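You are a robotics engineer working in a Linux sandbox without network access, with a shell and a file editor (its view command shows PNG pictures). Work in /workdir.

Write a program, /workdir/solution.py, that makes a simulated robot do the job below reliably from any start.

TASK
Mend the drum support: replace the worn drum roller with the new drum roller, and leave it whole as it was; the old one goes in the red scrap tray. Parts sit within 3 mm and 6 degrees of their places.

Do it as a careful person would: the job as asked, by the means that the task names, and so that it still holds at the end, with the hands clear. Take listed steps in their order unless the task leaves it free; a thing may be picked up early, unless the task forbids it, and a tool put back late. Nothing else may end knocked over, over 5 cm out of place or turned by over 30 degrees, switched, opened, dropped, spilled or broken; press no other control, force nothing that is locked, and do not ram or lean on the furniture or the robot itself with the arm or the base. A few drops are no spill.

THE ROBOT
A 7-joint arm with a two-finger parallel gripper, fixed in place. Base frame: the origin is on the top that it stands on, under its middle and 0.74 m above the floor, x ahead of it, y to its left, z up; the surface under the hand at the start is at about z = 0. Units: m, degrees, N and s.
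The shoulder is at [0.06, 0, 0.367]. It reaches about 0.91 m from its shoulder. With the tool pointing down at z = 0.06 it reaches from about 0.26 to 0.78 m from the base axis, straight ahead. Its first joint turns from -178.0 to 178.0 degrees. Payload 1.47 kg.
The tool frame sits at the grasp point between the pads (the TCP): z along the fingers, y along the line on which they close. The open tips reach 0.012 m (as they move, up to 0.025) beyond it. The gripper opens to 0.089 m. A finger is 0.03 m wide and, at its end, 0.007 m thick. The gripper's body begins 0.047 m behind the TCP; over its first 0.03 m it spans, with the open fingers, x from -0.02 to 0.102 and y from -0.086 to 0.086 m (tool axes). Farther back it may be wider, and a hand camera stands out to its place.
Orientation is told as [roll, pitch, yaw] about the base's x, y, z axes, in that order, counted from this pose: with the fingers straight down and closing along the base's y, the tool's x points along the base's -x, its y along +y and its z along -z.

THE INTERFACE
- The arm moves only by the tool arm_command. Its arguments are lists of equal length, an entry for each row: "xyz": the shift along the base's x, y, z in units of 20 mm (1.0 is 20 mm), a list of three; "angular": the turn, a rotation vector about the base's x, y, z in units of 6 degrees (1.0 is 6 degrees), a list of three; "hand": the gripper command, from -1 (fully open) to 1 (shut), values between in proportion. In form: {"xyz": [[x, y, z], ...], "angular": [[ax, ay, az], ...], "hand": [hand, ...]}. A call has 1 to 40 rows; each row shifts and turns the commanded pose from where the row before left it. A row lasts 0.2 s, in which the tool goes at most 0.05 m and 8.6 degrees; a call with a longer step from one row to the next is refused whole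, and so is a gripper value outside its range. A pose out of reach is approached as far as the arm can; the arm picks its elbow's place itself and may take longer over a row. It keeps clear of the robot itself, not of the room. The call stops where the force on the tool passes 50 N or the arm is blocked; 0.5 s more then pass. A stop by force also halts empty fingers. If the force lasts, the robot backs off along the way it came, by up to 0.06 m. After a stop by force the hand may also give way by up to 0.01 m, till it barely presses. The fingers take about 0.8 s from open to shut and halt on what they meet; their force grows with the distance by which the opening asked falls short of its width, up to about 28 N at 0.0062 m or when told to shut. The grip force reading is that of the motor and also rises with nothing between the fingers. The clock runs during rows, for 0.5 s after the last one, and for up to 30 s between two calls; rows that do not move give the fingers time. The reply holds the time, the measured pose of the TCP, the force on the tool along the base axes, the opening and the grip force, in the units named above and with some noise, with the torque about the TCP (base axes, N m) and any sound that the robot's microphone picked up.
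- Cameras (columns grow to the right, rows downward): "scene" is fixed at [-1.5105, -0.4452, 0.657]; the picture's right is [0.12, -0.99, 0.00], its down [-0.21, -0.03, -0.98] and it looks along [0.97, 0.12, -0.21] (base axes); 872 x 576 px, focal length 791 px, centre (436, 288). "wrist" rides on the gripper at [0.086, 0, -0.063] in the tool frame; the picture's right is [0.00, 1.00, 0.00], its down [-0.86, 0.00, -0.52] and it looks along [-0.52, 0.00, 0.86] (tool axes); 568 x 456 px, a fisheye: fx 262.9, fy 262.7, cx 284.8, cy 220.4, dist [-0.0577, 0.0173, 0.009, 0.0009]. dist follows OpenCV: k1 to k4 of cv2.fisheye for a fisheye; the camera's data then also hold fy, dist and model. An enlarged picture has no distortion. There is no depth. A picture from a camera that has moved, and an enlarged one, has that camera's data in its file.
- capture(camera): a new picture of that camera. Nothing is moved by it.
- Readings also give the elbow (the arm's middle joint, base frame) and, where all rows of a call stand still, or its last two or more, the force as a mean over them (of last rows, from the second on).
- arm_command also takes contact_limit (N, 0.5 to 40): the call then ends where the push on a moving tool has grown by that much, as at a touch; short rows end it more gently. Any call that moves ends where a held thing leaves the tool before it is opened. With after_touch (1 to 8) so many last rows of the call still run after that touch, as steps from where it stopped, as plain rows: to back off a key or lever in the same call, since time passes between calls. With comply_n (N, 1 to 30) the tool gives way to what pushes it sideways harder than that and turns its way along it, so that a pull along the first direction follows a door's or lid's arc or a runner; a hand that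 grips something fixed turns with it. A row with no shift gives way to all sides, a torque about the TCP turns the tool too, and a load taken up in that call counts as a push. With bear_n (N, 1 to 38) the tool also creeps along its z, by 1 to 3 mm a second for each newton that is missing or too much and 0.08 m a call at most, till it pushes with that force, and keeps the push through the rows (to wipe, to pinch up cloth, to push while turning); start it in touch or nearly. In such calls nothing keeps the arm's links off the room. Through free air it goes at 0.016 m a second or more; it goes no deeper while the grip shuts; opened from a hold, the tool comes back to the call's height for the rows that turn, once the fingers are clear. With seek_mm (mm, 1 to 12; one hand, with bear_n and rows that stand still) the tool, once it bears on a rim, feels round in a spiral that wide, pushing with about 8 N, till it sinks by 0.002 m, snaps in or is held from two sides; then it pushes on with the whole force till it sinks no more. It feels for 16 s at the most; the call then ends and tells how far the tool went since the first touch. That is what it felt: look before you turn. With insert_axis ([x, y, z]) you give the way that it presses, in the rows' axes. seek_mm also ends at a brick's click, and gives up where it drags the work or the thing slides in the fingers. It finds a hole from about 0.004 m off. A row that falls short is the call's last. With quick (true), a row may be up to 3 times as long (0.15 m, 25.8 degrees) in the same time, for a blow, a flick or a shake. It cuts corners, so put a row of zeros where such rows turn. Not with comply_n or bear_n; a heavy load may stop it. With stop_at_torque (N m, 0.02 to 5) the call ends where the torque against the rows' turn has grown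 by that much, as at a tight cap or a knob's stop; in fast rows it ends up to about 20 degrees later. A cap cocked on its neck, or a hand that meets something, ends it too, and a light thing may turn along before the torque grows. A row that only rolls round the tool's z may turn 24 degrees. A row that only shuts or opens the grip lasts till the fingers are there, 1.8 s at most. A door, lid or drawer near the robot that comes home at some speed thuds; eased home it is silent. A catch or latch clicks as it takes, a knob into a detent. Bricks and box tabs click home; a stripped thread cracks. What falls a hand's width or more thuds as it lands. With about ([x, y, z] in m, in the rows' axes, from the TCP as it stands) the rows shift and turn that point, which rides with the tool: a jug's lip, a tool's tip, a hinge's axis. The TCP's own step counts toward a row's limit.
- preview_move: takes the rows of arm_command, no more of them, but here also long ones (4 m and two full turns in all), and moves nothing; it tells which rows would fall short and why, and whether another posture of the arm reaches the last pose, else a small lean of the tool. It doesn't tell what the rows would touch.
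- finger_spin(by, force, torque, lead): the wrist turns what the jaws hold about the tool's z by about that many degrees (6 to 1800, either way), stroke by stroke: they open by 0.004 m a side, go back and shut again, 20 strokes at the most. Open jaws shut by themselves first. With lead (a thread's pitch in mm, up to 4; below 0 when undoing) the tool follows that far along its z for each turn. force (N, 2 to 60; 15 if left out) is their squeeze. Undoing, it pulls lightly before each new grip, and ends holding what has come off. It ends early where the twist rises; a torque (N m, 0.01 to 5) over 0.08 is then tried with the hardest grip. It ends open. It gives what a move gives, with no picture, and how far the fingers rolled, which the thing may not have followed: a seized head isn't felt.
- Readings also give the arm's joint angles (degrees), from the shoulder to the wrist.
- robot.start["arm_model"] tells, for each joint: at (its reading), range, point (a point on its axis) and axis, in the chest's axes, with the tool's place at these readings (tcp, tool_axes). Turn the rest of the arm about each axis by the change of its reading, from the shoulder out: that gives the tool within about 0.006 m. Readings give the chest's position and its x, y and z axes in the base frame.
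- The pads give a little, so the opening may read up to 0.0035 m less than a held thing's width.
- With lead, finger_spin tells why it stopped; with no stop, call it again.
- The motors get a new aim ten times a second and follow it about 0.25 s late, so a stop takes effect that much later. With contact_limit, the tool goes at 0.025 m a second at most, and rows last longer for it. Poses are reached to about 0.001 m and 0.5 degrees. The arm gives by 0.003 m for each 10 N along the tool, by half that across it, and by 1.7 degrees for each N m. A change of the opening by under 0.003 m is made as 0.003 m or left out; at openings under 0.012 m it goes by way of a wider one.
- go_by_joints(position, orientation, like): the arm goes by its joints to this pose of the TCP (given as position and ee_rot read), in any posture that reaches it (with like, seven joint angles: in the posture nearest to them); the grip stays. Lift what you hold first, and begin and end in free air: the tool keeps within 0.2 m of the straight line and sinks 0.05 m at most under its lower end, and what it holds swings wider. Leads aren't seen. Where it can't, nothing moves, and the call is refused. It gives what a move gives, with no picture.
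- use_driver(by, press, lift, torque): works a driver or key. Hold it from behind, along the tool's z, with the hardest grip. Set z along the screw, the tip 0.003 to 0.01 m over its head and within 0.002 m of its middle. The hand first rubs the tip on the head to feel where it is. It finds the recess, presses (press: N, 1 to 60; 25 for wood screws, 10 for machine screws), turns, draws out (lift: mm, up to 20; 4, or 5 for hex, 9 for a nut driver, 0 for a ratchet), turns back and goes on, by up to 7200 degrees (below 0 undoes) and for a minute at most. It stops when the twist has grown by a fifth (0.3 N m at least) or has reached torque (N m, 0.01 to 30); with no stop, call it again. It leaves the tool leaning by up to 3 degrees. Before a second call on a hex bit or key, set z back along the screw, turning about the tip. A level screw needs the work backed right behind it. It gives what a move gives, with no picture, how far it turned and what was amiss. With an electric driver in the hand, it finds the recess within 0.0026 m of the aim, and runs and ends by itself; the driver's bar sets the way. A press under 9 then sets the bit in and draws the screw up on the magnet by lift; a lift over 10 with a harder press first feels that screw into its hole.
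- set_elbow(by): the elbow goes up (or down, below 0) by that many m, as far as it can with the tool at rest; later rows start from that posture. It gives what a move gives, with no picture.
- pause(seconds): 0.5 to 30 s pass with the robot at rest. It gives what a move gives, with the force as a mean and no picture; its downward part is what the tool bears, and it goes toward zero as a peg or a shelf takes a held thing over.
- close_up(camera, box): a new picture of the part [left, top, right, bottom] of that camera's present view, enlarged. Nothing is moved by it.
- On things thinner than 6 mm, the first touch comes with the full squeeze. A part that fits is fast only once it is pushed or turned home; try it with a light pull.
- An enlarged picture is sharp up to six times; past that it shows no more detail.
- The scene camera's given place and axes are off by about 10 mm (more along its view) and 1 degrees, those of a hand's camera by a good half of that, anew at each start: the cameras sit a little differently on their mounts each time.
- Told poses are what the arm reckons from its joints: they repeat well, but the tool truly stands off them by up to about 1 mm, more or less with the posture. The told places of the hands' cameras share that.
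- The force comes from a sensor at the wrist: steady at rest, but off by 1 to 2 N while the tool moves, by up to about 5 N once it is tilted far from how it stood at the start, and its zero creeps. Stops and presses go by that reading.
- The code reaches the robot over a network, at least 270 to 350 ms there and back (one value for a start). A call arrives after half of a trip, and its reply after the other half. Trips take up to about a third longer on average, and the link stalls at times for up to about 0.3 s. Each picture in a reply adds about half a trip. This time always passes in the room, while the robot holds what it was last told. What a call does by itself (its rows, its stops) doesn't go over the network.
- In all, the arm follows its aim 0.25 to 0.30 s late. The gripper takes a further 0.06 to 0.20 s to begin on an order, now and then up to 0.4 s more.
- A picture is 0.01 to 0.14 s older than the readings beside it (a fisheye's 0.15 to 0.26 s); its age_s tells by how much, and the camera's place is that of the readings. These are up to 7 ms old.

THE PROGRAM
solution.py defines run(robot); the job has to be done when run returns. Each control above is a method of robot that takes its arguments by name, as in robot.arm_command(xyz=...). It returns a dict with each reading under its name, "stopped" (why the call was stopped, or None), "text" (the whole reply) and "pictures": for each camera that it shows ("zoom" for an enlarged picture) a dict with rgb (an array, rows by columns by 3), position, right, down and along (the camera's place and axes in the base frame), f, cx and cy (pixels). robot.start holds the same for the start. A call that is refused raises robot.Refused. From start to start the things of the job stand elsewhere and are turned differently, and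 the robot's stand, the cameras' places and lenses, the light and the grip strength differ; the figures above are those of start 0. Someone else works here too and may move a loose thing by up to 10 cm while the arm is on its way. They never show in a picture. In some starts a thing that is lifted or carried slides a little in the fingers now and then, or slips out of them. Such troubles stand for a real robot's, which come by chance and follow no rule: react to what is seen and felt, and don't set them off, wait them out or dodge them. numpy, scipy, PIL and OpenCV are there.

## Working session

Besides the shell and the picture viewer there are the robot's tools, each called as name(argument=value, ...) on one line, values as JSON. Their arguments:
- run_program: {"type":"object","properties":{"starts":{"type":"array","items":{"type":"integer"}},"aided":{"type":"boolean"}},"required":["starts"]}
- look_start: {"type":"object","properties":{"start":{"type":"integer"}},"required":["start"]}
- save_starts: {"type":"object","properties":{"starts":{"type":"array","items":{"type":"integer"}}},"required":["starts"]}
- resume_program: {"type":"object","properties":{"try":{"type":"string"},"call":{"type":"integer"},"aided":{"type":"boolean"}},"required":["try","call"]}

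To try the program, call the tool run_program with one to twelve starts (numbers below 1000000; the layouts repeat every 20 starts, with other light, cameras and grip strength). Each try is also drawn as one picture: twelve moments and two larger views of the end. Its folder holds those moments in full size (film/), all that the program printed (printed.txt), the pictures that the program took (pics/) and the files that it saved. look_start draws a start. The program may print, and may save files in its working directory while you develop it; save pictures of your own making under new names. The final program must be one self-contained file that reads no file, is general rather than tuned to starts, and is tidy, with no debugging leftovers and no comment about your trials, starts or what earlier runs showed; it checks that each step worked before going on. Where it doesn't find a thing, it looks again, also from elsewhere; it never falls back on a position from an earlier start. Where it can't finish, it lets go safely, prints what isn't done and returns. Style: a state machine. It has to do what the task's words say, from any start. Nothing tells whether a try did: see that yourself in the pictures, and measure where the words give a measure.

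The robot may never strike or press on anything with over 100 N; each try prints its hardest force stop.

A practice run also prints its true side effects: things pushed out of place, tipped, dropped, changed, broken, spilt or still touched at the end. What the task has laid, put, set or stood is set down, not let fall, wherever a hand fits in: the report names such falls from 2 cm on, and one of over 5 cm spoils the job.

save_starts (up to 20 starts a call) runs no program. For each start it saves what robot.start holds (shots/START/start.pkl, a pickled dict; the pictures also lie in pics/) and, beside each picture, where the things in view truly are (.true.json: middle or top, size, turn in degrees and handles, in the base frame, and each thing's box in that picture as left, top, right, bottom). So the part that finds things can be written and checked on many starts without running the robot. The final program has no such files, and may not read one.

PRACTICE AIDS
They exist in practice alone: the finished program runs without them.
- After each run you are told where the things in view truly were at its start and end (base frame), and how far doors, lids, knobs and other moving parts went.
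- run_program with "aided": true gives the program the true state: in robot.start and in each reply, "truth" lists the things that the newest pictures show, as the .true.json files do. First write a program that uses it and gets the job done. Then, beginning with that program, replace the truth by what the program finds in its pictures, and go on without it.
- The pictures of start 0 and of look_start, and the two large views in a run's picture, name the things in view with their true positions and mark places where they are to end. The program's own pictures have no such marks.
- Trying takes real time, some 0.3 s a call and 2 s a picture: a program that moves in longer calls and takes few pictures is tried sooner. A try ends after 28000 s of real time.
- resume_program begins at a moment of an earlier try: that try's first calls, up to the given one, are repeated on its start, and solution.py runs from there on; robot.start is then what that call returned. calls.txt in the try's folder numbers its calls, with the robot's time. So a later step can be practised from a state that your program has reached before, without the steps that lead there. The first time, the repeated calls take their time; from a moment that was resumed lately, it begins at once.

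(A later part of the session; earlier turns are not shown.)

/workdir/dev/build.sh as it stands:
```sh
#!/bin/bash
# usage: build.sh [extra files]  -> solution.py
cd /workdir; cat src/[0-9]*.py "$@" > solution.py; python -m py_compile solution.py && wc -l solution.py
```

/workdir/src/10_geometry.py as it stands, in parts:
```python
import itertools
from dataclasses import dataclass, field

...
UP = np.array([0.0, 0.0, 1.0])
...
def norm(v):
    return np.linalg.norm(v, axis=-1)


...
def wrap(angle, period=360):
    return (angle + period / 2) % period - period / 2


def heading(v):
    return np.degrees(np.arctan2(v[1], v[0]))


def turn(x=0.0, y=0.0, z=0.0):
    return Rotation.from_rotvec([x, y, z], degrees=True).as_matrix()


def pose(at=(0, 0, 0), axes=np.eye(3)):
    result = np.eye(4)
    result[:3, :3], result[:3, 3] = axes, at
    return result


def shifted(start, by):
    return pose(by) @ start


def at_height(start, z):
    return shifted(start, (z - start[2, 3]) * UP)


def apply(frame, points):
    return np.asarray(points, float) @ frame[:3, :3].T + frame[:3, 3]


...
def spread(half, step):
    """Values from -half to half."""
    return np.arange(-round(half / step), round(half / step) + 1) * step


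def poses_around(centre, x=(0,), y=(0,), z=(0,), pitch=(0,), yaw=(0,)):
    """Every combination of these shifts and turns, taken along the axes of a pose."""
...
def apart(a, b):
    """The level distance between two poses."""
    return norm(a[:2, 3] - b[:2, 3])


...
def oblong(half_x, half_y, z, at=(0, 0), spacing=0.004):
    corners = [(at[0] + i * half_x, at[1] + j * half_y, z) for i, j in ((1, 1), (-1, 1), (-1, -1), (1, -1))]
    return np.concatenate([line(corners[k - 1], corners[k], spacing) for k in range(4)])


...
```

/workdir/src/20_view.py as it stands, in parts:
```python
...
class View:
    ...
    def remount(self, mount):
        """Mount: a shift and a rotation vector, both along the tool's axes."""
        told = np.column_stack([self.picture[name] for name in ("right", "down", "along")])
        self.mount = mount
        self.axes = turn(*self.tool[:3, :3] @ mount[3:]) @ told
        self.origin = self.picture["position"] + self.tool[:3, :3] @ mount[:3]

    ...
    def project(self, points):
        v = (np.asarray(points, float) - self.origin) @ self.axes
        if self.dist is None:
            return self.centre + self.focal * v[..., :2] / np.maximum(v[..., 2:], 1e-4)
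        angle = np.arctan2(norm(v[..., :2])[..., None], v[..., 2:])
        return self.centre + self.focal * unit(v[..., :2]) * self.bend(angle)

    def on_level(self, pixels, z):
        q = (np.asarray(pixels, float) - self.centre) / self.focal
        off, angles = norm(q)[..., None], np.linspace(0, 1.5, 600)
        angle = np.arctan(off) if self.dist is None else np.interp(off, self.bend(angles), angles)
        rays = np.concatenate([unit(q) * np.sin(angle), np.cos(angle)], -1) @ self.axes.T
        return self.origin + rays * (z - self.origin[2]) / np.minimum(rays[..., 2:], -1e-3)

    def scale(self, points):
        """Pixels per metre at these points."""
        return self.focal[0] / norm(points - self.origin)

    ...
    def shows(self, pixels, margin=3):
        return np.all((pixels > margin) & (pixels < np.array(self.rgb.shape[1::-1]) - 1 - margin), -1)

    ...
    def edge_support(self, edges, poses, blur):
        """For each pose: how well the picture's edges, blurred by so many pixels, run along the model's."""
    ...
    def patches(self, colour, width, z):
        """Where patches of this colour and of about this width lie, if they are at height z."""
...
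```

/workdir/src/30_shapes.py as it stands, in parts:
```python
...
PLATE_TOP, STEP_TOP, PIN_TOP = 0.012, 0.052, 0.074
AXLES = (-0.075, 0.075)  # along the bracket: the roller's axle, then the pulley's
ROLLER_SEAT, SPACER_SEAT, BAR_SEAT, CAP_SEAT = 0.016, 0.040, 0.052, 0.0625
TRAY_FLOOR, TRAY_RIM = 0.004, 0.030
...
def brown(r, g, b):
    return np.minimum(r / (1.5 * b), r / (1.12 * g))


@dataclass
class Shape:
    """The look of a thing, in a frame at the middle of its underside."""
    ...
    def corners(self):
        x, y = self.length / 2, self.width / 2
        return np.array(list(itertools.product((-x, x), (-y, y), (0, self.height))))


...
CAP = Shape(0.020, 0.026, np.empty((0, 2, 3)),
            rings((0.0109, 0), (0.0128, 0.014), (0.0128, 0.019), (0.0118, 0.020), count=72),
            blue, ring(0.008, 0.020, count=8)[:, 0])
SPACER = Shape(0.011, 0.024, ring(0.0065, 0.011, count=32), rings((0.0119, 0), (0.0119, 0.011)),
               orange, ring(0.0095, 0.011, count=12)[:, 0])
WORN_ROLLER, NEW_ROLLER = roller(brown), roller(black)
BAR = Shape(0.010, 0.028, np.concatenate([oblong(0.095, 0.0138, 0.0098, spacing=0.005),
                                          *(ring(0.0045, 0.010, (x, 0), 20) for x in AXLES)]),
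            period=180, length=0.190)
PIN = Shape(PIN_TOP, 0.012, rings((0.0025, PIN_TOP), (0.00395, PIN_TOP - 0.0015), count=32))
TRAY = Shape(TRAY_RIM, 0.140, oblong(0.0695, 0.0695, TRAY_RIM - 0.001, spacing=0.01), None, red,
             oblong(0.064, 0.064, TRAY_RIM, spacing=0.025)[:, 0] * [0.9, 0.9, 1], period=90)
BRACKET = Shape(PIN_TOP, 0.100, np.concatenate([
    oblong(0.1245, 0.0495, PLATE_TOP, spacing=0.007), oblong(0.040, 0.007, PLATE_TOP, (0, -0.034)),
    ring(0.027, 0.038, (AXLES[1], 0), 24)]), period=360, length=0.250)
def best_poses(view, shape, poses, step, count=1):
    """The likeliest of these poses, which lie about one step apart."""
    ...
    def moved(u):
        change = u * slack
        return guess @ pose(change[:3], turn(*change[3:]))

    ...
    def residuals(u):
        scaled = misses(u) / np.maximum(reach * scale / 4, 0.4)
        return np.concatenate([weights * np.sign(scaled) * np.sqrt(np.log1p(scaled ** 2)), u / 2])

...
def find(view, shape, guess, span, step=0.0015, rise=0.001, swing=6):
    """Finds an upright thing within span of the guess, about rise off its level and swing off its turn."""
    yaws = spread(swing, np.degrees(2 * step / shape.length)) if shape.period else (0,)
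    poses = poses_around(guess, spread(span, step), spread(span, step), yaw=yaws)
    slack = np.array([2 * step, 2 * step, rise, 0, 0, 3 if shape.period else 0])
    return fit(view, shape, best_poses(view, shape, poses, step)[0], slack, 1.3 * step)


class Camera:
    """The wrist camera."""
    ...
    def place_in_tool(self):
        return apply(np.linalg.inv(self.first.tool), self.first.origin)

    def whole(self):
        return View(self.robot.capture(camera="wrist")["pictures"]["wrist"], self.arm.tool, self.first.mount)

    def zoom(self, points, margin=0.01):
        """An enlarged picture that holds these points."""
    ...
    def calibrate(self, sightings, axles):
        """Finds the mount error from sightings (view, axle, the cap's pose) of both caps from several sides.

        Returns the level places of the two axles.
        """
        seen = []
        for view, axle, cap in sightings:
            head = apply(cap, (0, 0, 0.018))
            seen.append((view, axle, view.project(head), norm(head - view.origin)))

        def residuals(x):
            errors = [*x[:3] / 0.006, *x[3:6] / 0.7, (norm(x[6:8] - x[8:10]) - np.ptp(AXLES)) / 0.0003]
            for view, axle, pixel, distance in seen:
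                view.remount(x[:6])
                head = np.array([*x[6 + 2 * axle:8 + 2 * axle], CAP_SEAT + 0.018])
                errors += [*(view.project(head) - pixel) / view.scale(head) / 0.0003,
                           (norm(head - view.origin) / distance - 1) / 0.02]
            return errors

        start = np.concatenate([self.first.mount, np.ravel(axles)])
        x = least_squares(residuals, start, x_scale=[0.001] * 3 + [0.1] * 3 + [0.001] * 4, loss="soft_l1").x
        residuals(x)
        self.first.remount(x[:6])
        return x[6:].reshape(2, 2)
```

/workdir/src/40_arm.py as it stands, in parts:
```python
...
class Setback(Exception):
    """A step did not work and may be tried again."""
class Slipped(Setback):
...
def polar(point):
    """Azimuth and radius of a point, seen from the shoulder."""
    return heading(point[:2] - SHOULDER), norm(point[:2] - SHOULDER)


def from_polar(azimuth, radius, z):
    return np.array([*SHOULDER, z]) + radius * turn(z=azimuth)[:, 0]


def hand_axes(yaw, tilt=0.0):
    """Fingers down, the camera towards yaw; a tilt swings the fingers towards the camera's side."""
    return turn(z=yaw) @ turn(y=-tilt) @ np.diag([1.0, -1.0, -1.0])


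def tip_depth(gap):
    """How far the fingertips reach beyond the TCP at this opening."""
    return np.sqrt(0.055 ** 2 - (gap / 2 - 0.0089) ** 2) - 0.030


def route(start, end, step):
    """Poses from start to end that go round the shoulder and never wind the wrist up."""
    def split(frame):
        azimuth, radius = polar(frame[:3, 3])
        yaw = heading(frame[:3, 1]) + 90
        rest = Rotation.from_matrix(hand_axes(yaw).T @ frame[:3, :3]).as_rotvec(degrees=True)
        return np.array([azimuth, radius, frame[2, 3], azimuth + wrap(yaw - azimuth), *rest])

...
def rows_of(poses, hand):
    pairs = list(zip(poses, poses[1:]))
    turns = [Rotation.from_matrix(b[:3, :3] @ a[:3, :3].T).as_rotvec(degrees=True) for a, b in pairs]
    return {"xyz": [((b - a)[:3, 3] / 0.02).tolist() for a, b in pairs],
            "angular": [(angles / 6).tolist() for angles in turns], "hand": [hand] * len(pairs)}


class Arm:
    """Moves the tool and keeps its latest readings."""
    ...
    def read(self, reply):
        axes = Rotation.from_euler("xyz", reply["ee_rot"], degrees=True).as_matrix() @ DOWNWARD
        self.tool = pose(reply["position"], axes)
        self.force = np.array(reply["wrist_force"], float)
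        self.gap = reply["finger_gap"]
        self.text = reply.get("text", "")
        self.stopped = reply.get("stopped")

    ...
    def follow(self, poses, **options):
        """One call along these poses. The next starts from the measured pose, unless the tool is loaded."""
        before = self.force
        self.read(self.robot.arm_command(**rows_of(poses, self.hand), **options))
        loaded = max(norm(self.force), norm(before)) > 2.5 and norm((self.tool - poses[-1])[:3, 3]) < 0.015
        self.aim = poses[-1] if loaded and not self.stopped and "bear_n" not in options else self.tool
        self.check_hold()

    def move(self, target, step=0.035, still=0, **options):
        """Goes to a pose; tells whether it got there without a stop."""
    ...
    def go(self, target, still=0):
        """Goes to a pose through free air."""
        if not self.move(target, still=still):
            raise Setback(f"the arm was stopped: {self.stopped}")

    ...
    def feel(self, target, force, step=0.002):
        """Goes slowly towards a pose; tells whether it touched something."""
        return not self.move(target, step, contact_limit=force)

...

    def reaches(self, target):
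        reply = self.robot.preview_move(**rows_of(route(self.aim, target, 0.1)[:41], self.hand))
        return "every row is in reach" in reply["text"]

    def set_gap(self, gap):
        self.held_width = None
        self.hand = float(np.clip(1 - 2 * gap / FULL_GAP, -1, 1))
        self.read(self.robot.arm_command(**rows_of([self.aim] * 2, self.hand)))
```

```bash
cd /workdir/src; sed -i 's/^from dataclasses import dataclass, field/from collections import deque\nfrom dataclasses import dataclass\nfrom enum import Enum, auto/' 10_geometry.py
cat > 50_job.py <<'E'


# ---------------------------------------------------------------- the job

CLEAR = 0.090  # fingertips and held parts cross the support at this height
LOOKOUT = 0.330  # height of the TCP for wide views
GOOD = 0.45  # the least quality of a fit that is believed
TRIES = 6  # for each step


class State(Enum):
    FIND_SUPPORT = auto()
    CALIBRATE = auto()
    NEXT_STEP = auto()
    LOCATE = auto()
    GRASP = auto()
    LIFT = auto()
    PARK = auto()
    SCRAP = auto()
    ALIGN = auto()
    INSERT = auto()
    PRESS = auto()
    CHECK = auto()
    GIVE_UP = auto()
    RETIRE = auto()


@dataclass(eq=False)
class Part:
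    name: str
    shape: Shape
    axles: tuple  # which axles it sits on
    seat: float  # height of its underside there
    bite: float  # height of the fingertips over its underside in a grip
    mounted: bool = True
    pose: np.ndarray = None  # where it was last seen or put
    lost: bool = False


def lookout(point):
    """A tool pose high over the bench that has this point in the middle of the picture."""
    azimuth, radius = polar(point)
    stand = np.clip(radius - 0.02, 0.28, 0.56)
    tilt = np.clip(heading((0.38, radius - stand - 0.086)) + 23, 0, 45)
    return pose(from_polar(azimuth, stand, LOOKOUT), hand_axes(azimuth, tilt))


def reach_tilt(point):
    """The outward tilt that the hand needs to reach this point on the bench."""
    return float(np.clip((polar(point)[1] - 0.69) / 0.0033, 0, 40))


def facing_out(yaw, point):
    """This direction or its opposite, whichever points away from the shoulder."""
    azimuth = polar(point)[0]
    return azimuth + wrap(yaw - azimuth, 180)


def upright(at, yaw):
    return pose(at, turn(z=yaw))


def caps_in(view):
    """The level places of the two caps on the support, or None."""
    best, places = 0.25, None
    for first, second in itertools.permutations(view.patches(blue, CAP.width, CAP_SEAT + 0.014), 2):
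        if abs(norm(second - first) - np.ptp(AXLES)) < 0.025:
            frame = at_height(upright((first + second) / 2, heading(second - first)), 0)
            poses = poses_around(frame, spread(0.012, 0.003), spread(0.012, 0.003), yaw=spread(4, 2))
            support = view.edge_support(BRACKET.marks, poses, max(1.0, 0.002 * view.scale(frame[:3, 3]))).max()
            if support > best:
                best, places = support, np.array([first[:2], second[:2]])
    return places


def candidates(view, shape, point, levels):
    """Rough poses of a thing that a wide view shows about this point."""
    if shape in (CAP, SPACER):
        places = view.patches(shape.colour, shape.width, shape.height / 2)
        return [at_height(pose(place), 0) for place in sorted(places, key=lambda place: norm(place - point))[:8]]
    step = 0.006 if shape.period else 0.004
    yaws = spread(shape.period / 2, np.degrees(2 * step / shape.length)) if shape.period else (0,)
    span = spread(0.2, step)
    return [guess for level in levels
            for guess in best_poses(view, shape, poses_around(pose((*point[:2], level)), span, span, yaw=yaws), step, 3)]


def hand_points(gap):
    """Points on the underside of the hand, in the tool frame."""
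    tip = tip_depth(gap)
    fingers = [(x, side * (gap / 2 + out), tip - up) for x in (-0.015, 0, 0.015) for side in (-1, 1)
               for out, up in ((0, 0), (0.008, 0), (0.018, 0.025), (0.035, 0.05))]
    body = [(x, y, -0.047) for x in np.linspace(-0.02, 0.102, 7) for y in np.linspace(-0.08, 0.08, 9)]
    return np.array(fingers + body)


class Job:
    """The state machine. Each state's method returns the next state."""

    def __init__(self, robot):
        self.robot = robot
        self.arm = Arm(robot)
        self.camera = Camera(robot, self.arm)
        near_cap = Part("cap of the roller's axle", CAP, (0,), CAP_SEAT, 0.004)
        far_cap = Part("cap of the pulley's axle", CAP, (1,), CAP_SEAT, 0.004)
        bar = Part("keeper bar", BAR, (0, 1), BAR_SEAT, 0.002)
        spacer = Part("spacer", SPACER, (0,), SPACER_SEAT, 0.002)
        worn = Part("worn roller", WORN_ROLLER, (0,), ROLLER_SEAT, 0.008)
        new = Part("new roller", NEW_ROLLER, (0,), ROLLER_SEAT, 0.0115, mounted=False, lost=True)
        self.parts = [near_cap, far_cap, bar, spacer, worn, new]
        self.steps = deque([(part, State.PARK) for part in (near_cap, far_cap, bar, spacer)] + [(worn, State.SCRAP)]
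                           + [(part, State.ALIGN) for part in (new, spacer, bar, far_cap, near_cap)])
        self.part = self.goal = None  # the present step
        self.axles = None  # level places of the roller's and the pulley's axle
        self.yaw = None  # of the hand when it works on the support
        self.bench = None  # a wide view of the bench round the support
        self.tray = None
        self.held = None  # the held part's pose in the tool frame
        self.setbacks = 0

    def run(self):
        state = State.FIND_SUPPORT
        while state:
            try:
                state = getattr(self, state.name.lower())()
            except (Setback, self.robot.Refused) as trouble:
                state = self.recover(state, trouble)

    def recover(self, state, trouble):
        """Chooses the state in which to try again."""
        print(f"{self.part.name if self.part else 'support'}, {state.name.lower()}: {trouble}")
        self.setbacks += 1
        if isinstance(trouble, Slipped):
            self.part.pose = at_height(self.arm.tool @ self.held, 0)
            self.part.mounted, self.part.lost, self.held = False, True, None
        if state is State.RETIRE:
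            return None
        if state is State.GIVE_UP:
            return State.RETIRE
        if self.setbacks >= TRIES:
            return State.GIVE_UP
        if self.part is None:
            return State.FIND_SUPPORT
        return State.LOCATE if self.held is None else self.goal

    # ------------------------------------------------------------ what is where

    def support(self):
        """The bracket's pose: x runs from the roller to the pulley."""
        return upright((*self.axles.mean(0), 0), heading(self.axles[1] - self.axles[0]))

    def seat_of(self, part):
        along = heading(self.axles[1] - self.axles[0])
        return upright((*self.axles[list(part.axles)].mean(0), part.seat), self.yaw + wrap(along - self.yaw, 180))

    def place_of(self, part):
        return self.seat_of(part) if part.mounted else part.pose

    def obstacles(self):
        """Boxes (pose, half length, half width, height) round everything known but the present part."""
        support = self.support()
        boxes = [(support, 0.125, 0.05, PLATE_TOP), (support @ pose((0, 0.047, 0)), 0.125, 0.003, 0.026),
                 (support @ pose((AXLES[1], 0, 0)), 0.027, 0.027, SPACER_SEAT)]
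        boxes += [(support @ pose((x, 0, 0)), 0.006, 0.006, PIN_TOP) for x in AXLES]
        boxes += [(self.place_of(part), part.shape.length / 2, part.shape.width / 2, part.shape.height)
                  for part in self.parts if part is not self.part and not part.lost]
        if self.tray is not None:
            boxes += [(self.tray @ upright((0, 0, 0), side) @ pose((0.067, 0, 0)), 0.003, 0.07, TRAY_RIM)
                      for side in (0, 90, 180, 270)]
        return boxes

    def clearance(self, points):
        gaps = []
        for frame, half_x, half_y, height in self.obstacles():
            x, y, z = apply(np.linalg.inv(frame), points).T
            gaps.append(np.max([np.abs(x) - half_x, np.abs(y) - half_y, z - height], 0).min())
        return min(gaps)

    def look_at(self, shape, frame, margin=0.012):
        return self.camera.zoom(apply(frame, shape.corners()), margin)

    def survey(self, point):
        """Takes a wide view of the bench about this point."""
        self.leave()
        target = lookout(point)
        self.arm.rise(LOOKOUT)
        self.arm.go(target, still=2)
        return self.camera.whole()

    def search(self, shape, about, levels, others=()):
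        """Looks for a thing from ever more lookouts, and takes a close look at whatever might be it."""
        around = [about + 0.2 * turn(z=angle)[:, 0] for angle in range(0, 360, 60)]
        for point in [about, *(point for point in around if 0.2 < polar(point)[1] < 0.95)]:
            wide = self.survey(point)
            for guess in candidates(wide, shape, point, levels[:2]):
                top = wide.project(apply(guess, shape.height * UP))
                guesses = [pose(wide.on_level(top, level + shape.height) - shape.height * UP, guess[:3, :3])
                           for level in levels]
                if any(apart(guess, other) < 0.6 * shape.width for guess in guesses for other in others
                       if abs(guess[2, 3] - other[2, 3]) < 0.03):
                    continue
                view = self.look_at(shape, guess, 0.02)
                seen, quality = max((find(view, shape, guess, 0.012, rise=0.002) for guess in guesses),
                                    key=lambda found: found[1])
                note('search', shape.width, seen, quality)
                if quality > GOOD:
                    return seen
        raise Setback("it was not found")

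    def find_part(self, part):
        others = [self.place_of(other) for other in self.parts
                  if other is not part and other.shape.width == part.shape.width and not other.lost]
        if part.shape is SPACER:
            others.append(pose((*self.axles[1], SPACER_SEAT)))
        about = apply(self.support(), (-0.3, 0, 0)) if part.pose is None else part.pose[:3, 3]
        part.pose = self.search(part.shape, about, (0.002, part.seat, PLATE_TOP, STEP_TOP), others)
        part.lost = False

    def find_bracket(self):
        """Finds the support again after it has been moved."""
        self.bench = self.survey(self.support()[:3, 3])
        span = spread(0.13, 0.005)
        guess = best_poses(self.bench, BRACKET, poses_around(self.support(), span, span, yaw=spread(45, 2.25)), 0.005)[0]
        seen, quality = find(self.look_at(BRACKET, guess), BRACKET, guess, 0.006, rise=0.0003, swing=3)
        note('bracket', 0, seen, quality)
        if quality < GOOD / 2:
            raise Setback("the support was not found")
        self.axles = apply(seen, [(x, 0, 0) for x in AXLES])[:, :2]
        self.yaw = facing_out(heading(seen[:, 0]), seen[:3, 3])

    def free_spot(self):
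        """A bare place within easy reach on the bench in front of the support, with room for the fingers."""
        support, shape = self.support(), self.part.shape

        def tint(points):
            colours = self.bench.colours(self.bench.project(points)) + 4
            return np.log(colours[:, [0, 2]] / colours[:, 1:2])

        bare = np.median(tint(apply(support, oblong(0.14, 0.08, 0)[:, 0])), 0)
        footprint = poses_around(pose(), spread(shape.length / 2 + 0.016, 0.008), spread(shape.width / 2 + 0.032, 0.008))
        spots = poses_around(support, spread(0.2, 0.015), np.arange(-0.12, -0.3, -0.015))
        for spot in sorted(spots, key=lambda spot: apart(spot, self.seat_of(self.part))):
            points = apply(spot, footprint[:, :3, 3])
            if (all(0.22 < polar(point)[1] < 0.75 for point in points[::5]) and 0.28 < polar(spot[:3, 3])[1] < 0.68
                    and self.clearance(points) > 0.003 and np.mean(norm(tint(points) - bare) < 0.3) > 0.9):
                return upright(spot[:3, 3], self.yaw)
        raise Setback("there is no free place on the bench")

    # ------------------------------------------------------------ handling

    def lowest(self, tool):
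        """Height of the lowest point of the fingers and of what they hold."""
        points = hand_points(self.arm.gap)
        if self.held is not None:
            points = np.concatenate([points, apply(self.held, self.part.shape.corners())])
        return apply(tool, points)[:, 2].min()

    def raised(self, tool, z):
        """This tool pose, lifted until nothing hangs lower than z."""
        return shifted(tool, max(0.0, z - self.lowest(tool)) * UP)

    def leave(self):
        """Goes straight up to where the hand may cross the support."""
        self.arm.rise(self.raised(self.arm.aim, CLEAR)[2, 3])

    def travel(self, target):
        """Goes up, across and down to a pose, and comes to rest there."""
        self.leave()
        over = self.raised(target, CLEAR)
        if self.arm.aim[2, 3] > LOOKOUT - 0.05:
            self.arm.go(at_height(over, self.arm.aim[2, 3]))
        elif apart(over, self.arm.aim) > 0.003 and over[2, 3] > target[2, 3] + 0.003:
            self.arm.go(over)
        self.arm.go(target, still=2)

    def holding_at(self, place):
        """The tool pose that brings the held part to this place."""
        return place @ np.linalg.inv(self.held)

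    def opening(self):
        return self.part.shape.width + 0.022

    def grip_pose(self, yaw, tilt):
        """A tilted hand takes the part near the low corners of its fingertips."""
        axes, aside = hand_axes(yaw, tilt), 0.011 * np.clip(tilt / 15, -1, 1)
        bite = self.part.bite + (0.015 - abs(aside)) * abs(np.sin(np.radians(tilt)))
        point = self.part.pose[:3, 3] + max(bite, bite - self.part.pose[2, 3]) * UP
        return pose(point - axes @ (-aside, 0, tip_depth(self.part.shape.width)), axes)

    def choose_grip(self):
        """The handiest yaw and tilt that the arm can reach and that leave the hand room."""
        part, place = self.part, self.part.pose[:3, 3]
        azimuth, tilt = polar(place)[0], reach_tilt(place)
        if self.goal is State.SCRAP:
            tilt = max(tilt, reach_tilt(self.tray[:3, 3]) - 7)
        wanted = azimuth if part.shape is NEW_ROLLER or reach_tilt(place) else self.yaw
        yaws = heading(part.pose[:, 0]) + np.array([0, 180]) if part.shape.period else wanted + spread(96, 12)

        def cost(grip):
            room = self.clearance(apply(self.grip_pose(*grip), hand_points(self.opening())))
            return abs(wrap(grip[0] - wanted)) / 40 + abs(grip[1] - tilt) / 8 + 2000 * max(0.0, 0.002 - room)

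        grips = [(yaw, tilt + extra) for yaw in yaws for extra in (0, 8, -10, -20) if abs(wrap(yaw - azimuth)) < 130]
        for grip in sorted(grips, key=cost)[:30]:
            if self.arm.reaches(self.raised(self.grip_pose(*grip), CLEAR), self.grip_pose(*grip)):
                return grip
        raise Setback("it is out of reach")

    def gauge(self):
        """Measures how the part sits between the fingers."""
        shape, believed = self.part.shape, self.arm.tool @ self.held
        view = self.look_at(shape, believed, 0.008)
        slack = np.array([0.002, 0.0005, 0.002, 0.5, 3, 0.5 if shape.period else 0])
        pitches = spread(20, 2 if shape.period else 5)
        poses = poses_around(believed, spread(0.015, 0.0015), z=spread(0.012, 0.0015), pitch=pitches)
        fits = [fit(view, shape, guess, slack) for guess in (believed, *best_poses(view, shape, poses, 0.0015))]
        seen, quality = fits[1] if fits[1][1] > fits[0][1] + 0.05 else fits[0]
        note('gauge', self.part.name, np.linalg.inv(believed) @ seen, quality, fits[0][1], fits[1][1])
        if quality < 0.3:
            raise Setback("it cannot be made out between the fingers")
        self.held = np.linalg.inv(self.arm.tool) @ seen

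    def short_of(self, z):
        return (self.arm.tool @ self.held)[2, 3] - z

    def set_down(self, place):
        """Lowers the held part until it rests at this place, and lets go."""
        self.gauge()
        self.arm.move(self.holding_at(shifted(place, 0.008 * UP)), 0.005, contact_limit=4)
        touched = self.arm.stopped or self.arm.feel(self.holding_at(shifted(place, -0.005 * UP)), 3)
        note('down', self.part.name, self.short_of(place[2, 3]), touched)
        if not touched or self.short_of(place[2, 3]) > 0.004:
            raise Setback("it did not come to rest where it should")
        self.part.pose = at_height(self.arm.tool @ self.held, place[2, 3])
        self.release()

    def release(self):
        self.held = None
        self.arm.set_gap(self.part.shape.width + 0.012)

    def hover_over(self, tool, place):
        """The pose over a grip from which the part is in full view."""
        top = place[2, 3] + self.part.shape.height + 0.012
        on_support = np.all(np.abs(apply(np.linalg.inv(self.support()), place[:3, 3])[:2]) < (0.14, 0.07))
        return self.raised(tool, max(top, CLEAR if on_support else 0.04))

    # ------------------------------------------------------------ states

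    def find_support(self):
        self.axles = caps_in(self.camera.first) if not self.setbacks else None
        self.arm.rise(0.42)
        for azimuth, radius in itertools.product((0, 40, -40, 80, -80), (0.45, 0.7)):
            if self.axles is not None:
                break
            self.arm.swing(at_height(lookout(from_polar(azimuth, radius, 0)), 0.38))
            self.axles = caps_in(self.camera.whole())
        if self.axles is None:
            raise Setback("it was not found")
        return State.CALIBRATE

    def calibrate(self):
        """Sights the caps from several sides, to learn how the camera sits and where the axles stand."""
        middle = self.support()[:3, 3]
        self.arm.swing(at_height(lookout(middle), 0.36))
        self.bench = self.survey(middle)
        axles = caps_in(self.bench)
        if axles is None:
            raise Setback("it is no longer where it was seen")
        self.axles = axles
        support = self.support()
        self.yaw = facing_out(heading(support[:, 0]), support[:3, 3])
        views = []
        for swing, back, z in ((0, 0.03, 0.25), (70, 0, 0.2), (-70, 0, 0.2), (0, 0, 0.17)):
            axes = hand_axes(self.yaw + swing)
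            self.arm.go(pose(apply(support, (0, 0, z)) - back * axes[:, 0], axes), still=2)
            views.append(self.camera.zoom(np.column_stack([self.axles, [0.075] * 2]), 0.035))
        for span, step, rise, least in ((0.027, 0.0015, 0.008, 0), (0.005, 0.001, 0.003, 0.3), (0.002, 0.001, 0.002, GOOD)):
            found = [(view, axle, *find(view, CAP, pose((*self.axles[axle], CAP_SEAT)), span, step, rise))
                     for view in views for axle in (0, 1)]
            sightings = [(view, axle, cap) for view, axle, cap, quality in found if quality > least]
            if len(sightings) < 6:
                raise Setback("the caps cannot be made out")
            self.axles, error = self.camera.calibrate(sightings, self.axles)
            note('cal', self.camera.first.mount, self.axles, error, [quality for *_, quality in found])
            for view in (self.bench, *views):
                view.remount(self.camera.first.mount)
        if error > 0.001:
            raise Setback("the sightings of the caps do not agree")
        # The worn roller is browner than the cream pulley.
        rims = [apply(self.support(), [(x + along, across, 0.038) for along in spread(0.008, 0.002)
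                                       for across in (-0.021, 0.021)]) for x in AXLES]
        tones = [np.median(brown(*(views[0].colours(views[0].project(rim)) + 4).T)) for rim in rims]
        note('tones', tones)
        if tones[1] > tones[0]:
            self.axles = self.axles[::-1].copy()
        return State.NEXT_STEP

    def next_step(self):
        if not self.steps:
            print("The roller is replaced.")
            return State.RETIRE
        (self.part, self.goal), self.setbacks = self.steps[0], 0
        return State.LOCATE

    def locate(self):
        """Brings the open hand over the part, by what a close look shows."""
        part = self.part
        self.leave()
        self.arm.set_gap(self.opening())
        if self.goal is State.SCRAP and self.tray is None:
            self.tray = self.search(TRAY, apply(self.support(), (0.28, 0, 0)), (0,))
        if part.lost:
            self.find_part(part)
        part.pose = self.place_of(part)
        self.grip = self.choose_grip()
        self.travel(self.hover_over(self.grip_pose(*self.grip), part.pose))
        for _ in range(3):
            seen, quality = find(self.look_at(part.shape, part.pose), part.shape, part.pose, 0.012, rise=0.0015)
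            note('locate', part.name, np.linalg.inv(part.pose) @ seen, quality)
            if quality < GOOD:
                break
            shift, part.pose = apart(seen, part.pose), seen
            if part.shape.period:
                self.grip = (self.grip[0] + wrap(heading(seen[:, 0]) - self.grip[0], 180), self.grip[1])
            self.arm.go(self.hover_over(self.grip_pose(*self.grip), seen), still=2 * (shift > 0.004))
            if shift <= 0.004:
                return State.GRASP
        if part.mounted and self.setbacks < 2:
            self.find_bracket()
        else:
            part.mounted, part.lost = False, True
        raise Setback("it is not where it was expected")

    def grasp(self):
        part = self.part
        if self.arm.feel(self.grip_pose(*self.grip), 6, 0.004):
            raise Setback("the fingers met something on their way down")
        self.arm.set_gap(0)
        note('grasp', part.name, self.arm.gap, self.arm.force)
        if abs(self.arm.gap - part.shape.width) > 0.004:
            self.arm.set_gap(self.opening())
            raise Setback("the fingers did not close on it")
        self.arm.held_width = part.shape.width
        self.held = np.linalg.inv(self.arm.tool) @ upright(part.pose[:3, 3], heading(self.arm.tool[:, 1]) + 90)
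        self.held[1, 3] = 0
        return State.LIFT

    def lift(self):
        """Draws the part straight up. The support is loose, so what sits tight is freed by a short tug."""
        start = self.arm.aim
        for tug in (0.012, 0.016, 0.02):
            self.arm.go(shifted(start, tug * UP), still=2)
            note('tug', self.part.name, self.arm.force, self.arm.text.count('pop'))
            if self.arm.force[2] > -6:
                break
            self.arm.move(start, 0.003)
        else:
            self.release()
            raise Setback("it does not come off")
        azimuth, radius = polar(start[:3, 3])
        if radius < 0.28 and not self.part.mounted:  # come out from under the robot's stand first
            self.arm.go(pose(from_polar(azimuth, 0.29, start[2, 3] + 0.02), start[:3, :3]))
        self.part.mounted = False
        self.leave()
        return self.goal

    def park(self):
        spot = self.free_spot()
        self.travel(self.holding_at(shifted(spot, 0.03 * UP)))
        self.set_down(spot)
        return State.CHECK

    def scrap(self):
        """Sets the worn roller down in the tray, off its middle where the arm's reach asks for that."""
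        for _ in range(3):
            azimuth, radius = polar(self.tray[:3, 3])
            radius += np.clip(np.clip(radius, 0.24, 0.68) - radius, -0.022, 0.022)
            place = upright(from_polar(azimuth, radius, TRAY_FLOOR), azimuth)
            self.travel(self.holding_at(upright(from_polar(azimuth, max(radius, 0.23), 0.11), azimuth)))
            seen, quality = find(self.look_at(TRAY, self.tray), TRAY, self.tray, 0.02, 0.002, 0.0005)
            note('tray', 0, np.linalg.inv(self.tray) @ seen, quality)
            if quality > GOOD / 2 and apart(seen, self.tray) < 0.005:
                self.arm.go(self.holding_at(at_height(place, TRAY_RIM + 0.01)), still=2)
                self.set_down(place)
                return State.CHECK
            self.tray = seen if quality > GOOD else self.search(TRAY, self.tray[:3, 3], (0,))
        raise Setback("the tray is not where it was seen")

    def align(self):
        """Sights the pins past the held part, and brings the part just over them."""
        part = self.part
        for axle in part.axles:
            long = part.shape is BAR
            tool = self.holding_at(at_height(self.seat_of(part), 0.12 if long else CLEAR))
            eye, ray = apply(tool, self.camera.place_in_tool()), tool[:3, :3] @ (-0.2, 0.3 * long, 1)
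            aimed = eye + ray * (PIN_TOP - eye[2]) / ray[2]
            self.travel(shifted(tool, (*self.axles[axle] - aimed[:2], 0)))
            guess = pose((*self.axles[axle], 0))
            view = self.camera.zoom(apply(guess, [PIN_TOP * UP]))
            seen, quality = find(view, PIN, guess, 0.008, 0.0005, 0.0002)
            note('pin', part.name, np.linalg.inv(guess) @ seen, quality)
            if quality < GOOD:
                self.find_bracket()
                raise Setback("the axle is not where it was expected")
            self.axles[axle] = seen[:2, 3]
        self.travel(self.holding_at(at_height(self.seat_of(part), CLEAR)))
        self.gauge()
        return State.INSERT

    def insert(self):
        """Lowers the part onto its seat, feeling for the hole where it catches."""
        part, seat = self.part, self.seat_of(self.part)
        play = 0.003 if part.shape is CAP else 0.002
        self.arm.go(self.holding_at(at_height(seat, PIN_TOP + 0.006)))
        stops = [z for z in (PIN_TOP + 0.003, STEP_TOP + 0.004, STEP_TOP + 0.002) if z > part.seat + 0.004]
        for z in [*stops, part.seat - 0.004]:
            touched = self.arm.feel(self.holding_at(at_height(seat, z)), 4)
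            note('insert', part.name, z, touched, self.short_of(part.seat), (self.arm.tool @ self.held - seat)[:2, 3], self.arm.force)
            if touched and self.short_of(part.seat) > play:
                self.arm.follow([self.arm.aim] * 3, bear_n=6, seek_mm=3, insert_axis=[0, 0, -1])
                note('seek', part.name, self.short_of(part.seat), (self.arm.tool @ self.held - seat)[:2, 3], self.arm.force, self.arm.text.split('\n')[0], self.arm.stopped)
            if touched:
                break
        if not touched or self.short_of(part.seat) > play:
            raise Setback("it does not go down to its seat")
        part.mounted = True
        if part.shape is CAP:
            return State.PRESS
        self.release()
        return State.CHECK

    def press(self):
        """Presses a cap home: in the grip, and with the shut fingers on its top if that is not enough."""
        self.arm.feel(shifted(self.arm.aim, -0.012 * UP), 20, 0.001)
        snapped = "snap" in self.arm.text
        note('press', self.part.name, snapped, self.short_of(self.part.seat), self.arm.force)
        self.release()
        if not snapped:
            self.arm.go(self.raised(self.arm.aim, CLEAR + 0.005))
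            self.arm.set_gap(0)
            self.arm.feel(shifted(self.arm.aim, -0.028 * UP), 38, 0.001)
            snapped = "snap" in self.arm.text
            note('press2', self.part.name, snapped, self.arm.force)
        if not snapped:
            raise Setback("it did not snap home")
        return State.CHECK

    def check(self):
        """Looks whether the part stands where it was put."""
        part, place = self.part, self.place_of(self.part)
        self.arm.go(self.hover_over(self.arm.aim, place), still=2)
        seen, quality = find(self.look_at(part.shape, place), part.shape, place, 0.009, rise=0.0015)
        note('check', part.name, np.linalg.inv(place) @ seen, quality)
        if quality < GOOD or norm((seen - place)[:3, 3]) > (0.003 if part.mounted else 0.012):
            part.pose, part.mounted, part.lost = place, False, True
            raise Setback("it is not where it was put")
        part.pose = seen
        self.steps.popleft()
        return State.NEXT_STEP

    def give_up(self):
        if self.held is not None:
            spot = self.free_spot()
            self.travel(self.holding_at(shifted(spot, 0.03 * UP)))
            self.arm.feel(self.holding_at(shifted(spot, -0.01 * UP)), 3)
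            self.release()
        return State.RETIRE

    def retire(self):
        """Takes the hand clear and tells what is left to do."""
        verbs = {State.PARK: "take off", State.SCRAP: "scrap", State.ALIGN: "fit"}
        for part, goal in self.steps:
            print(f"Not done: {verbs[goal]} the {part.name}")
        self.arm.rise(0.25)


def run(robot):
    Job(robot).run()
E
python - <<'E'
p='/workdir/src/30_shapes.py'; s=open(p).read()
s=s.replace('''        Returns the level places of the two axles.''','''        Returns the level places of the two axles and the typical error that is left.''')
s=s.replace('''        residuals(x)
        self.first.remount(x[:6])
        return x[6:].reshape(2, 2)''','''        self.first.remount(x[:6])
        return x[6:].reshape(2, 2), 0.0003 * np.sqrt(np.mean(np.square(residuals(x)[7:])))''')
s=s.replace('@dataclass\nclass Shape','@dataclass(eq=False)\nclass Shape')
open(p,'w').write(s)
p='/workdir/src/40_arm.py'; s=open(p).read()
s=s.replace('''    def reaches(self, target):
        reply = self.robot.preview_move(**rows_of(route(self.aim, target, 0.1)[:41], self.hand))
        return "every row is in reach" in reply["text"]''','''    def reaches(self, over, target):
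        poses = route(self.aim, over, 0.1)[::3] + route(over, target, 0.03)
        return "every row is in reach" in self.robot.preview_move(**rows_of(poses, self.hand))["text"]''')
open(p,'w').write(s)
E
cat > /workdir/dev/hook.py <<'E'


# ---- development hook
class Recorder:
    def __init__(s, robot):
        s._r=robot; s.start=robot.start; s.Refused=robot.Refused; s.log=[('start',{},s._pack(robot.start))]; s.tag=None
    def _pack(s,rep):
        d={k:v for k,v in rep.items() if k!='pictures'}; d['pictures']={}
        for k,p in rep.get('pictures',{}).items():
            q={a:b for a,b in p.items() if a!='rgb'}; q['png']=cv2.imencode('.png',p['rgb'])[1]; d['pictures'][k]=q
        return d
    def __getattr__(s,name):
        f=getattr(s._r,name)
        def call(**kw):
            rep=f(**kw); d=s._pack(rep); d['tag']=s.tag; s.log.append((name,kw,d)); return rep
        return call
NOTES=[]; REC=None
def _fmt(a):
    if isinstance(a,np.ndarray) and a.shape==(4,4): return '%s %s'%(np.round(a[:3,3]*1000,1).tolist(),np.round(Rotation.from_matrix(a[:3,:3]).as_rotvec(degrees=True),1).tolist())
    if isinstance(a,(np.ndarray,list)): return str(np.round(np.array(a,float),4).tolist())
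    if isinstance(a,float): return '%.4g'%a
    return str(a)
def note(*a):
    NOTES.append('%d '%len(REC.log)+' '.join(_fmt(x) for x in a))
_fit=fit; FITS=[]
def fit(view,shape,guess,slack,reach=0.002):
    out=_fit(view,shape,guess,slack,reach)
    name=[k for k,v in globals().items() if v is shape][0]
    idx=[i for i,l in enumerate(REC.log) if any(np.array_equal(p['position'],view.picture['position']) and p['cx']==view.picture['cx'] for p in l[2]['pictures'].values())][-1]
    import sys
    FITS.append(dict(i=idx,shape=name,guess=guess,slack=slack,reach=reach,pose=out[0],q=out[1],mount=view.mount,tool=view.tool,by=[sys._getframe(k).f_code.co_name for k in (1,2,3)]))
    return out
def run(robot):
    global REC
    import pickle,builtins
    REC=Recorder(robot)
    globals()['print']=lambda *a:(builtins.print(*a),note('!!',*a))
    try: Job(REC).run()
    finally:
        pickle.dump(REC.log,open('log.pkl','wb')); pickle.dump(FITS,open('fits.pkl','wb')); open('notes.txt','w').write('\n'.join(NOTES)+'\n')
E
/workdir/dev/build.sh /workdir/dev/hook.py
```

```text
1145 solution.py
```

run_program(starts=[0,2])

```text
start 0: the program ran to its end; ended at 364 s after 232 calls; force stops 0; side effects: none; picture: runs/009_start0/film.png
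truly, at the start (base frame, m): support bracket middle [0.355, 0.234, 0.037], turned 15.0 degrees; new drum roller middle [0.01, 0.243, 0.016], turned -6.0 degrees; idler pulley middle [0.427, 0.254, 0.028], turned 15.0 degrees; keeper bar middle [0.355, 0.234, 0.057], turned 15.0 degrees; axle cap middle [0.282, 0.215, 0.073], turned 15.0 degrees; axle cap middle [0.427, 0.254, 0.073], turned 15.0 degrees; worn drum roller middle [0.282, 0.215, 0.028], turned 15.0 degrees; red scrap tray top [0.639, 0.261, 0.004], turned -2.0 degrees; drum support leaflet middle [0.344, 0.57, 0.133], turned 0.0 degrees
truly, at the end (base frame, m): support bracket middle [0.354, 0.232, 0.037], turned 14.0 degrees; new drum roller middle [0.282, 0.214, 0.028], turned -81.0 degrees; idler pulley middle [0.427, 0.25, 0.028], turned 14.0 degrees; keeper bar middle [0.355, 0.232, 0.057], turned 14.0 degrees; axle cap middle [0.282, 0.214, 0.073], turned 14.0 degrees; axle cap middle [0.427, 0.251, 0.073], turned 14.0 degrees; worn drum roller middle [0.639, 0.26, 0.016], turned 23.0 degrees; spares tray middle [0.066, 0.297, 0.007], turned -6.0 degrees; drum support leaflet middle [0.344, 0.57, 0.133], turned 0.0 degrees; scrap tray middle [0.639, 0.261, 0.015], turned -2.0 degrees
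truly, parts that move: brown mailing carton back wall turns from 90 (shut) to 0 (open) degrees: 178 at the start, 178 to 178 on the way, 178 at the end; brown mailing carton back top flap turns from 90 (shut) to 0 (open) degrees: 0 at the start, 0 to 0 on the way, 0 at the end; brown mailing carton back bottom flap turns from 90 (shut) to 0 (open) degrees: 0 at the start, 0 to 0 on the way, 0 at the end; brown mailing carton front top flap turns from 90 (shut) to 0 (open) degrees: 0 at the start, 0 to 0 on the way, 0 at the end; brown mailing carton left wall turns from 90 (shut) to 0 (open) degrees: 2 at the start, 2 to 2 on the way, 2 at the end; brown mailing carton left top flap turns from 90 (shut) to 0 (open) degrees: 0 at the start, 0 to 0 on the way, 0 at the end
The roller is replaced.

start 2: the program ran to its end; ended at 359 s after 227 calls; force stops 0; side effects: none; picture: runs/009_start2/film.png
truly, at the start (base frame, m): support bracket middle [0.466, -0.167, 0.037], turned 176.0 degrees; new drum roller middle [0.837, -0.181, 0.016], turned -175.0 degrees; idler pulley middle [0.391, -0.162, 0.028], turned 176.0 degrees; keeper bar middle [0.466, -0.167, 0.057], turned 176.0 degrees; axle cap middle [0.541, -0.172, 0.073], turned 176.0 degrees; axle cap middle [0.391, -0.162, 0.073], turned 176.0 degrees; worn drum roller middle [0.541, -0.172, 0.028], turned 176.0 degrees; red scrap tray top [0.194, -0.212, 0.004], turned 172.0 degrees
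truly, at the end (base frame, m): support bracket middle [0.466, -0.167, 0.037], turned 176.0 degrees; new drum roller middle [0.541, -0.172, 0.028], turned -169.0 degrees; idler pulley middle [0.391, -0.162, 0.028], turned 176.0 degrees; keeper bar middle [0.466, -0.166, 0.057], turned 176.0 degrees; axle cap middle [0.541, -0.171, 0.073], turned 176.0 degrees; axle cap middle [0.391, -0.162, 0.073], turned 176.0 degrees; worn drum roller middle [0.192, -0.209, 0.016], turned 122.0 degrees; red scrap tray top [0.194, -0.212, 0.004], turned 172.0 degrees; spares tray middle [0.792, -0.245, 0.007], turned -175.0 degrees; drum support leaflet middle [0.52, -0.513, 0.133], turned -176.0 degrees; scrap tray middle [0.194, -0.212, 0.015], turned 172.0 degrees
The roller is replaced.
```

```bash
cd /workdir; cat runs/009_start2/notes.txt | cut -c1-210
```

```text
13 cal [-0.0045, 0.0002, -0.0039, 0.464, -0.2747, 0.1095] [[0.391, -0.1622], [0.5407, -0.1722]] 9.396e-05 [0.9868, 0.9189, 0.9737, 0.8813, 0.8861, 0.8793, 0.9615, 0.8108]
13 cal [-0.0045, 0.0001, -0.0039, 0.4452, -0.2801, 0.0319] [[0.391, -0.1623], [0.5407, -0.1721]] 9.876e-05 [1.0, 0.9054, 0.9737, 0.8901, 0.8991, 0.8675, 0.9744, 0.8243]
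13 cal [-0.0045, 0.0001, -0.0039, 0.4423, -0.2778, 0.0452] [[0.391, -0.1623], [0.5407, -0.1721]] 9.923e-05 [1.0, 0.9189, 0.9737, 0.9033, 0.8988, 0.8919, 0.9615, 0.8243]
13 tones [0.7568, 1.2227]
17 locate cap of the roller's axle [0.2, 0.2, 0.5] [0.0, 0.0, 0.0] 0.7487
20 grasp cap of the roller's axle 0.0256 [0.0, 1.4, 0.5]
21 tug cap of the roller's axle [0.1, 0.3, -0.5] 1
25 gauge cap of the roller's axle [-0.3, 0.4, 0.1] [0.2, 1.8, 0.0] 0.8853 0.8853 0.8851
27 down cap of the roller's axle 0.0005013 True
30 check cap of the roller's axle [-1.0, -0.4, 0.6] [-0.0, -0.0, 0.0] 0.8955
35 locate cap of the pulley's axle [0.2, 0.6, 0.6] [0.0, 0.0, 0.0] 0.8152
38 grasp cap of the pulley's axle 0.0256 [-0.1, -0.8, 0.5]
39 tug cap of the pulley's axle [0.0, 0.1, -0.2] 1
43 gauge cap of the pulley's axle [-0.1, 0.2, -0.1] [-0.9, 0.7, 0.0] 0.8819 0.8819 0.8821
45 down cap of the pulley's axle 0.000439 True
48 check cap of the pulley's axle [-0.1, -0.4, 0.1] [-0.0, -0.0, -0.0] 0.8625
53 locate keeper bar [0.6, 0.5, 0.8] [0.0, 0.0, 0.2] 0.8281
56 grasp keeper bar 0.028 [-0.2, -0.1, 0.1]
57 tug keeper bar [0.1, -0.3, -1.4] 0
61 gauge keeper bar [-0.5, -0.1, -0.2] [-0.2, -0.2, 0.1] 0.8414 0.8414 0.8414
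63 down keeper bar 0.001042 True
66 check keeper bar [-0.5, -0.1, 0.3] [0.0, -0.0, 0.0] 0.7857
71 locate spacer [-0.0, 0.7, 1.9] [0.0, 0.0, 0.0] 0.8025
74 grasp spacer 0.024 [-0.2, 0.1, 0.0]
75 tug spacer [0.0, -0.2, -0.2] 0
79 gauge spacer [-0.0, 0.1, 0.0] [-0.0, 0.1, -0.0] 0.8077 0.8077 0.8043
81 down spacer 0.001363 True
84 check spacer [0.0, -0.4, 1.3] [-0.0, 0.0, -0.0] 0.9564
90 search 0.14 [192.8, -209.5, -4.0] [0.0, 0.0, -7.9] 0.8462
94 locate worn roller [0.4, 0.6, 2.6] [0.0, 0.0, 0.0] 0.7091
97 grasp worn roller 0.058 [-0.5, 0.0, 0.3]
98 tug worn roller [-0.2, 0.0, -0.7] 0
101 tray 0 [1.7, 0.1, 2.0] [0.0, 0.0, 0.1] 0.5416
103 gauge worn roller [0.2, -0.0, -0.3] [-0.4, 1.1, -0.0] 0.6451 0.6451 0.6483
105 down worn roller 0.002055 True
108 check worn roller [0.3, 0.2, 1.4] [-0.0, 0.0, 0.0] 0.7664
114 search 0.058 [833.2, -180.8, 9.0] [0.0, 0.0, 0.0] 0.6556
118 locate new roller [3.6, 0.2, -3.2] [0.0, 0.0, 0.0] 0.7641
121 grasp new roller 0.0576 [-0.2, -0.3, 0.2]
122 tug new roller [-0.6, -0.5, -0.9] 0
125 pin new roller [-1.1, 0.4, 0.1] [0.0, 0.0, 0.0] 0.9258
127 gauge new roller [-0.1, -0.0, -0.1] [0.0, 0.7, 0.0] 0.8624 0.8624 0.8623
129 insert new roller 0.077 False 0.06109 [0.0008, 0.0004] [-0.3, -0.3, -0.6]
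130 insert new roller 0.056 False 0.03999 [-0.0002, 0.0] [-0.2, -0.2, -0.8]
131 insert new roller 0.054 False 0.03729 [-0.0004, -0.0001] [-0.3, -0.4, -0.7]
132 insert new roller 0.012 True 0.03729 [-0.0005, 0.0001] [-0.6, -0.1, 0.4]
133 seek new roller 0.001796 [0.002, -0.0006] [-0.5, -0.4, 0.7] clock: 216.5 stopped in row 2: it sank and bears again, or is held from two sides; the commanded pose is now the measured one
136 check new roller [1.3, -0.3, 1.8] [0.0, 0.0, 0.0] 0.7803
142 locate spacer [-0.2, 0.4, 0.0] [-0.0, 0.0, -0.0] 0.9431
145 grasp spacer 0.022 [0.1, -0.1, 0.3]
146 tug spacer [-0.1, -0.2, 0.1] 0
149 pin spacer [1.1, 0.2, 0.3] [0.0, 0.0, 0.0] 0.9457
151 gauge spacer [0.5, 0.0, 0.4] [-0.0, -0.2, 0.0] 0.8532 0.8532 0.8522
153 insert spacer 0.077 False 0.03749 [-0.0007, -0.0005] [-0.1, 0.0, 0.0]
154 insert spacer 0.056 False 0.01509 [-0.0002, -0.0004] [-0.2, 0.0, -0.1]
155 insert spacer 0.054 False 0.01389 [0.0005, -0.0001] [0.1, 0.1, -0.1]
156 insert spacer 0.036 True 0.001692 [0.0, 0.0002] [-0.1, 0.1, 0.8]
159 check spacer [-0.0, 0.0, 1.8] [0.0, 0.0, 0.0] 0.7869
164 locate keeper bar [0.1, 0.1, 0.2] [0.0, -0.0, -0.0] 0.7698
167 grasp keeper bar 0.028 [-0.3, 0.2, 0.2]
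168 tug keeper bar [-0.2, 0.0, -1.5] 0
171 pin keeper bar [0.1, 0.1, 0.3] [0.0, 0.0, 0.0] 0.8884
173 pin keeper bar [-0.2, 0.7, 0.3] [0.0, 0.0, 0.0] 0.7713
175 gauge keeper bar [-0.1, -0.2, -0.1] [-0.2, -0.1, 0.1] 0.6735 0.6735 0.6737
177 insert keeper bar 0.077 False 0.0243 [0.0012, 0.0] [-0.4, 0.1, -1.2]
178 insert keeper bar 0.048 True 0.0005041 [0.0, 0.0001] [-0.4, 0.0, 0.2]
181 check keeper bar [0.5, 0.3, 0.5] [0.0, 0.0, 0.0] 0.745
186 locate cap of the pulley's axle [0.0, -0.1, 0.3] [-0.0, -0.0, -0.0] 0.8631
189 grasp cap of the pulley's axle 0.0256 [-0.3, 0.0, -0.2]
190 tug cap of the pulley's axle [-0.2, 0.0, -0.3] 0
193 pin cap of the pulley's axle [0.6, 0.1, 0.4] [0.0, 0.0, 0.0] 0.9391
195 gauge cap of the pulley's axle [0.3, -0.1, 0.3] [-0.5, 1.0, -0.0] 0.8735 0.8735 0.8361
197 insert cap of the pulley's axle 0.077 False 0.01464 [-0.0002, -0.0002] [-0.1, 0.0, 0.0]
198 insert cap of the pulley's axle 0.0585 True 0.01094 [0.0003, 0.0002] [-0.4, -0.1, 0.3]
199 seek cap of the pulley's axle 0.001841 [0.0005, -0.0004] [-0.3, 0.0, 0.9] clock: 311.0 stopped in row 2: it sank and bears again, or is held from two sides; the commanded pose is now the measured one
200 press cap of the pulley's axle True 0.0006409 [-0.2, -0.4, -1.9]
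203 check cap of the pulley's axle [0.2, -0.4, 0.6] [0.0, 0.0, 0.0] 0.8176
208 locate cap of the roller's axle [0.4, -0.1, 0.1] [-0.0, -0.0, 0.0] 0.912
211 grasp cap of the roller's axle 0.0256 [0.3, -0.1, 0.7]
212 tug cap of the roller's axle [-0.2, 0.0, -0.1] 0
215 pin cap of the roller's axle [0.1, 0.2, 0.3] [0.0, 0.0, 0.0] 0.9453
217 gauge cap of the roller's axle [0.6, 0.4, 0.0] [-0.2, 0.3, 0.0] 0.8729 0.8729 0.8666
219 insert cap of the roller's axle 0.077 False 0.01501 [0.0008, -0.0002] [-0.4, 0.0, -0.1]
220 insert cap of the roller's axle 0.0585 True 0.001809 [-0.0002, -0.0] [-0.1, 0.0, 0.9]
221 press cap of the roller's axle False 0.001708 [0.1, 0.1, 0.8]
225 press2 cap of the roller's axle True [-2.0, 0.9, 3.1]
227 check cap of the roller's axle [0.2, -0.4, 0.6] [0.0, 0.0, 0.0] 0.6776
227 !! The roller is replaced.
```

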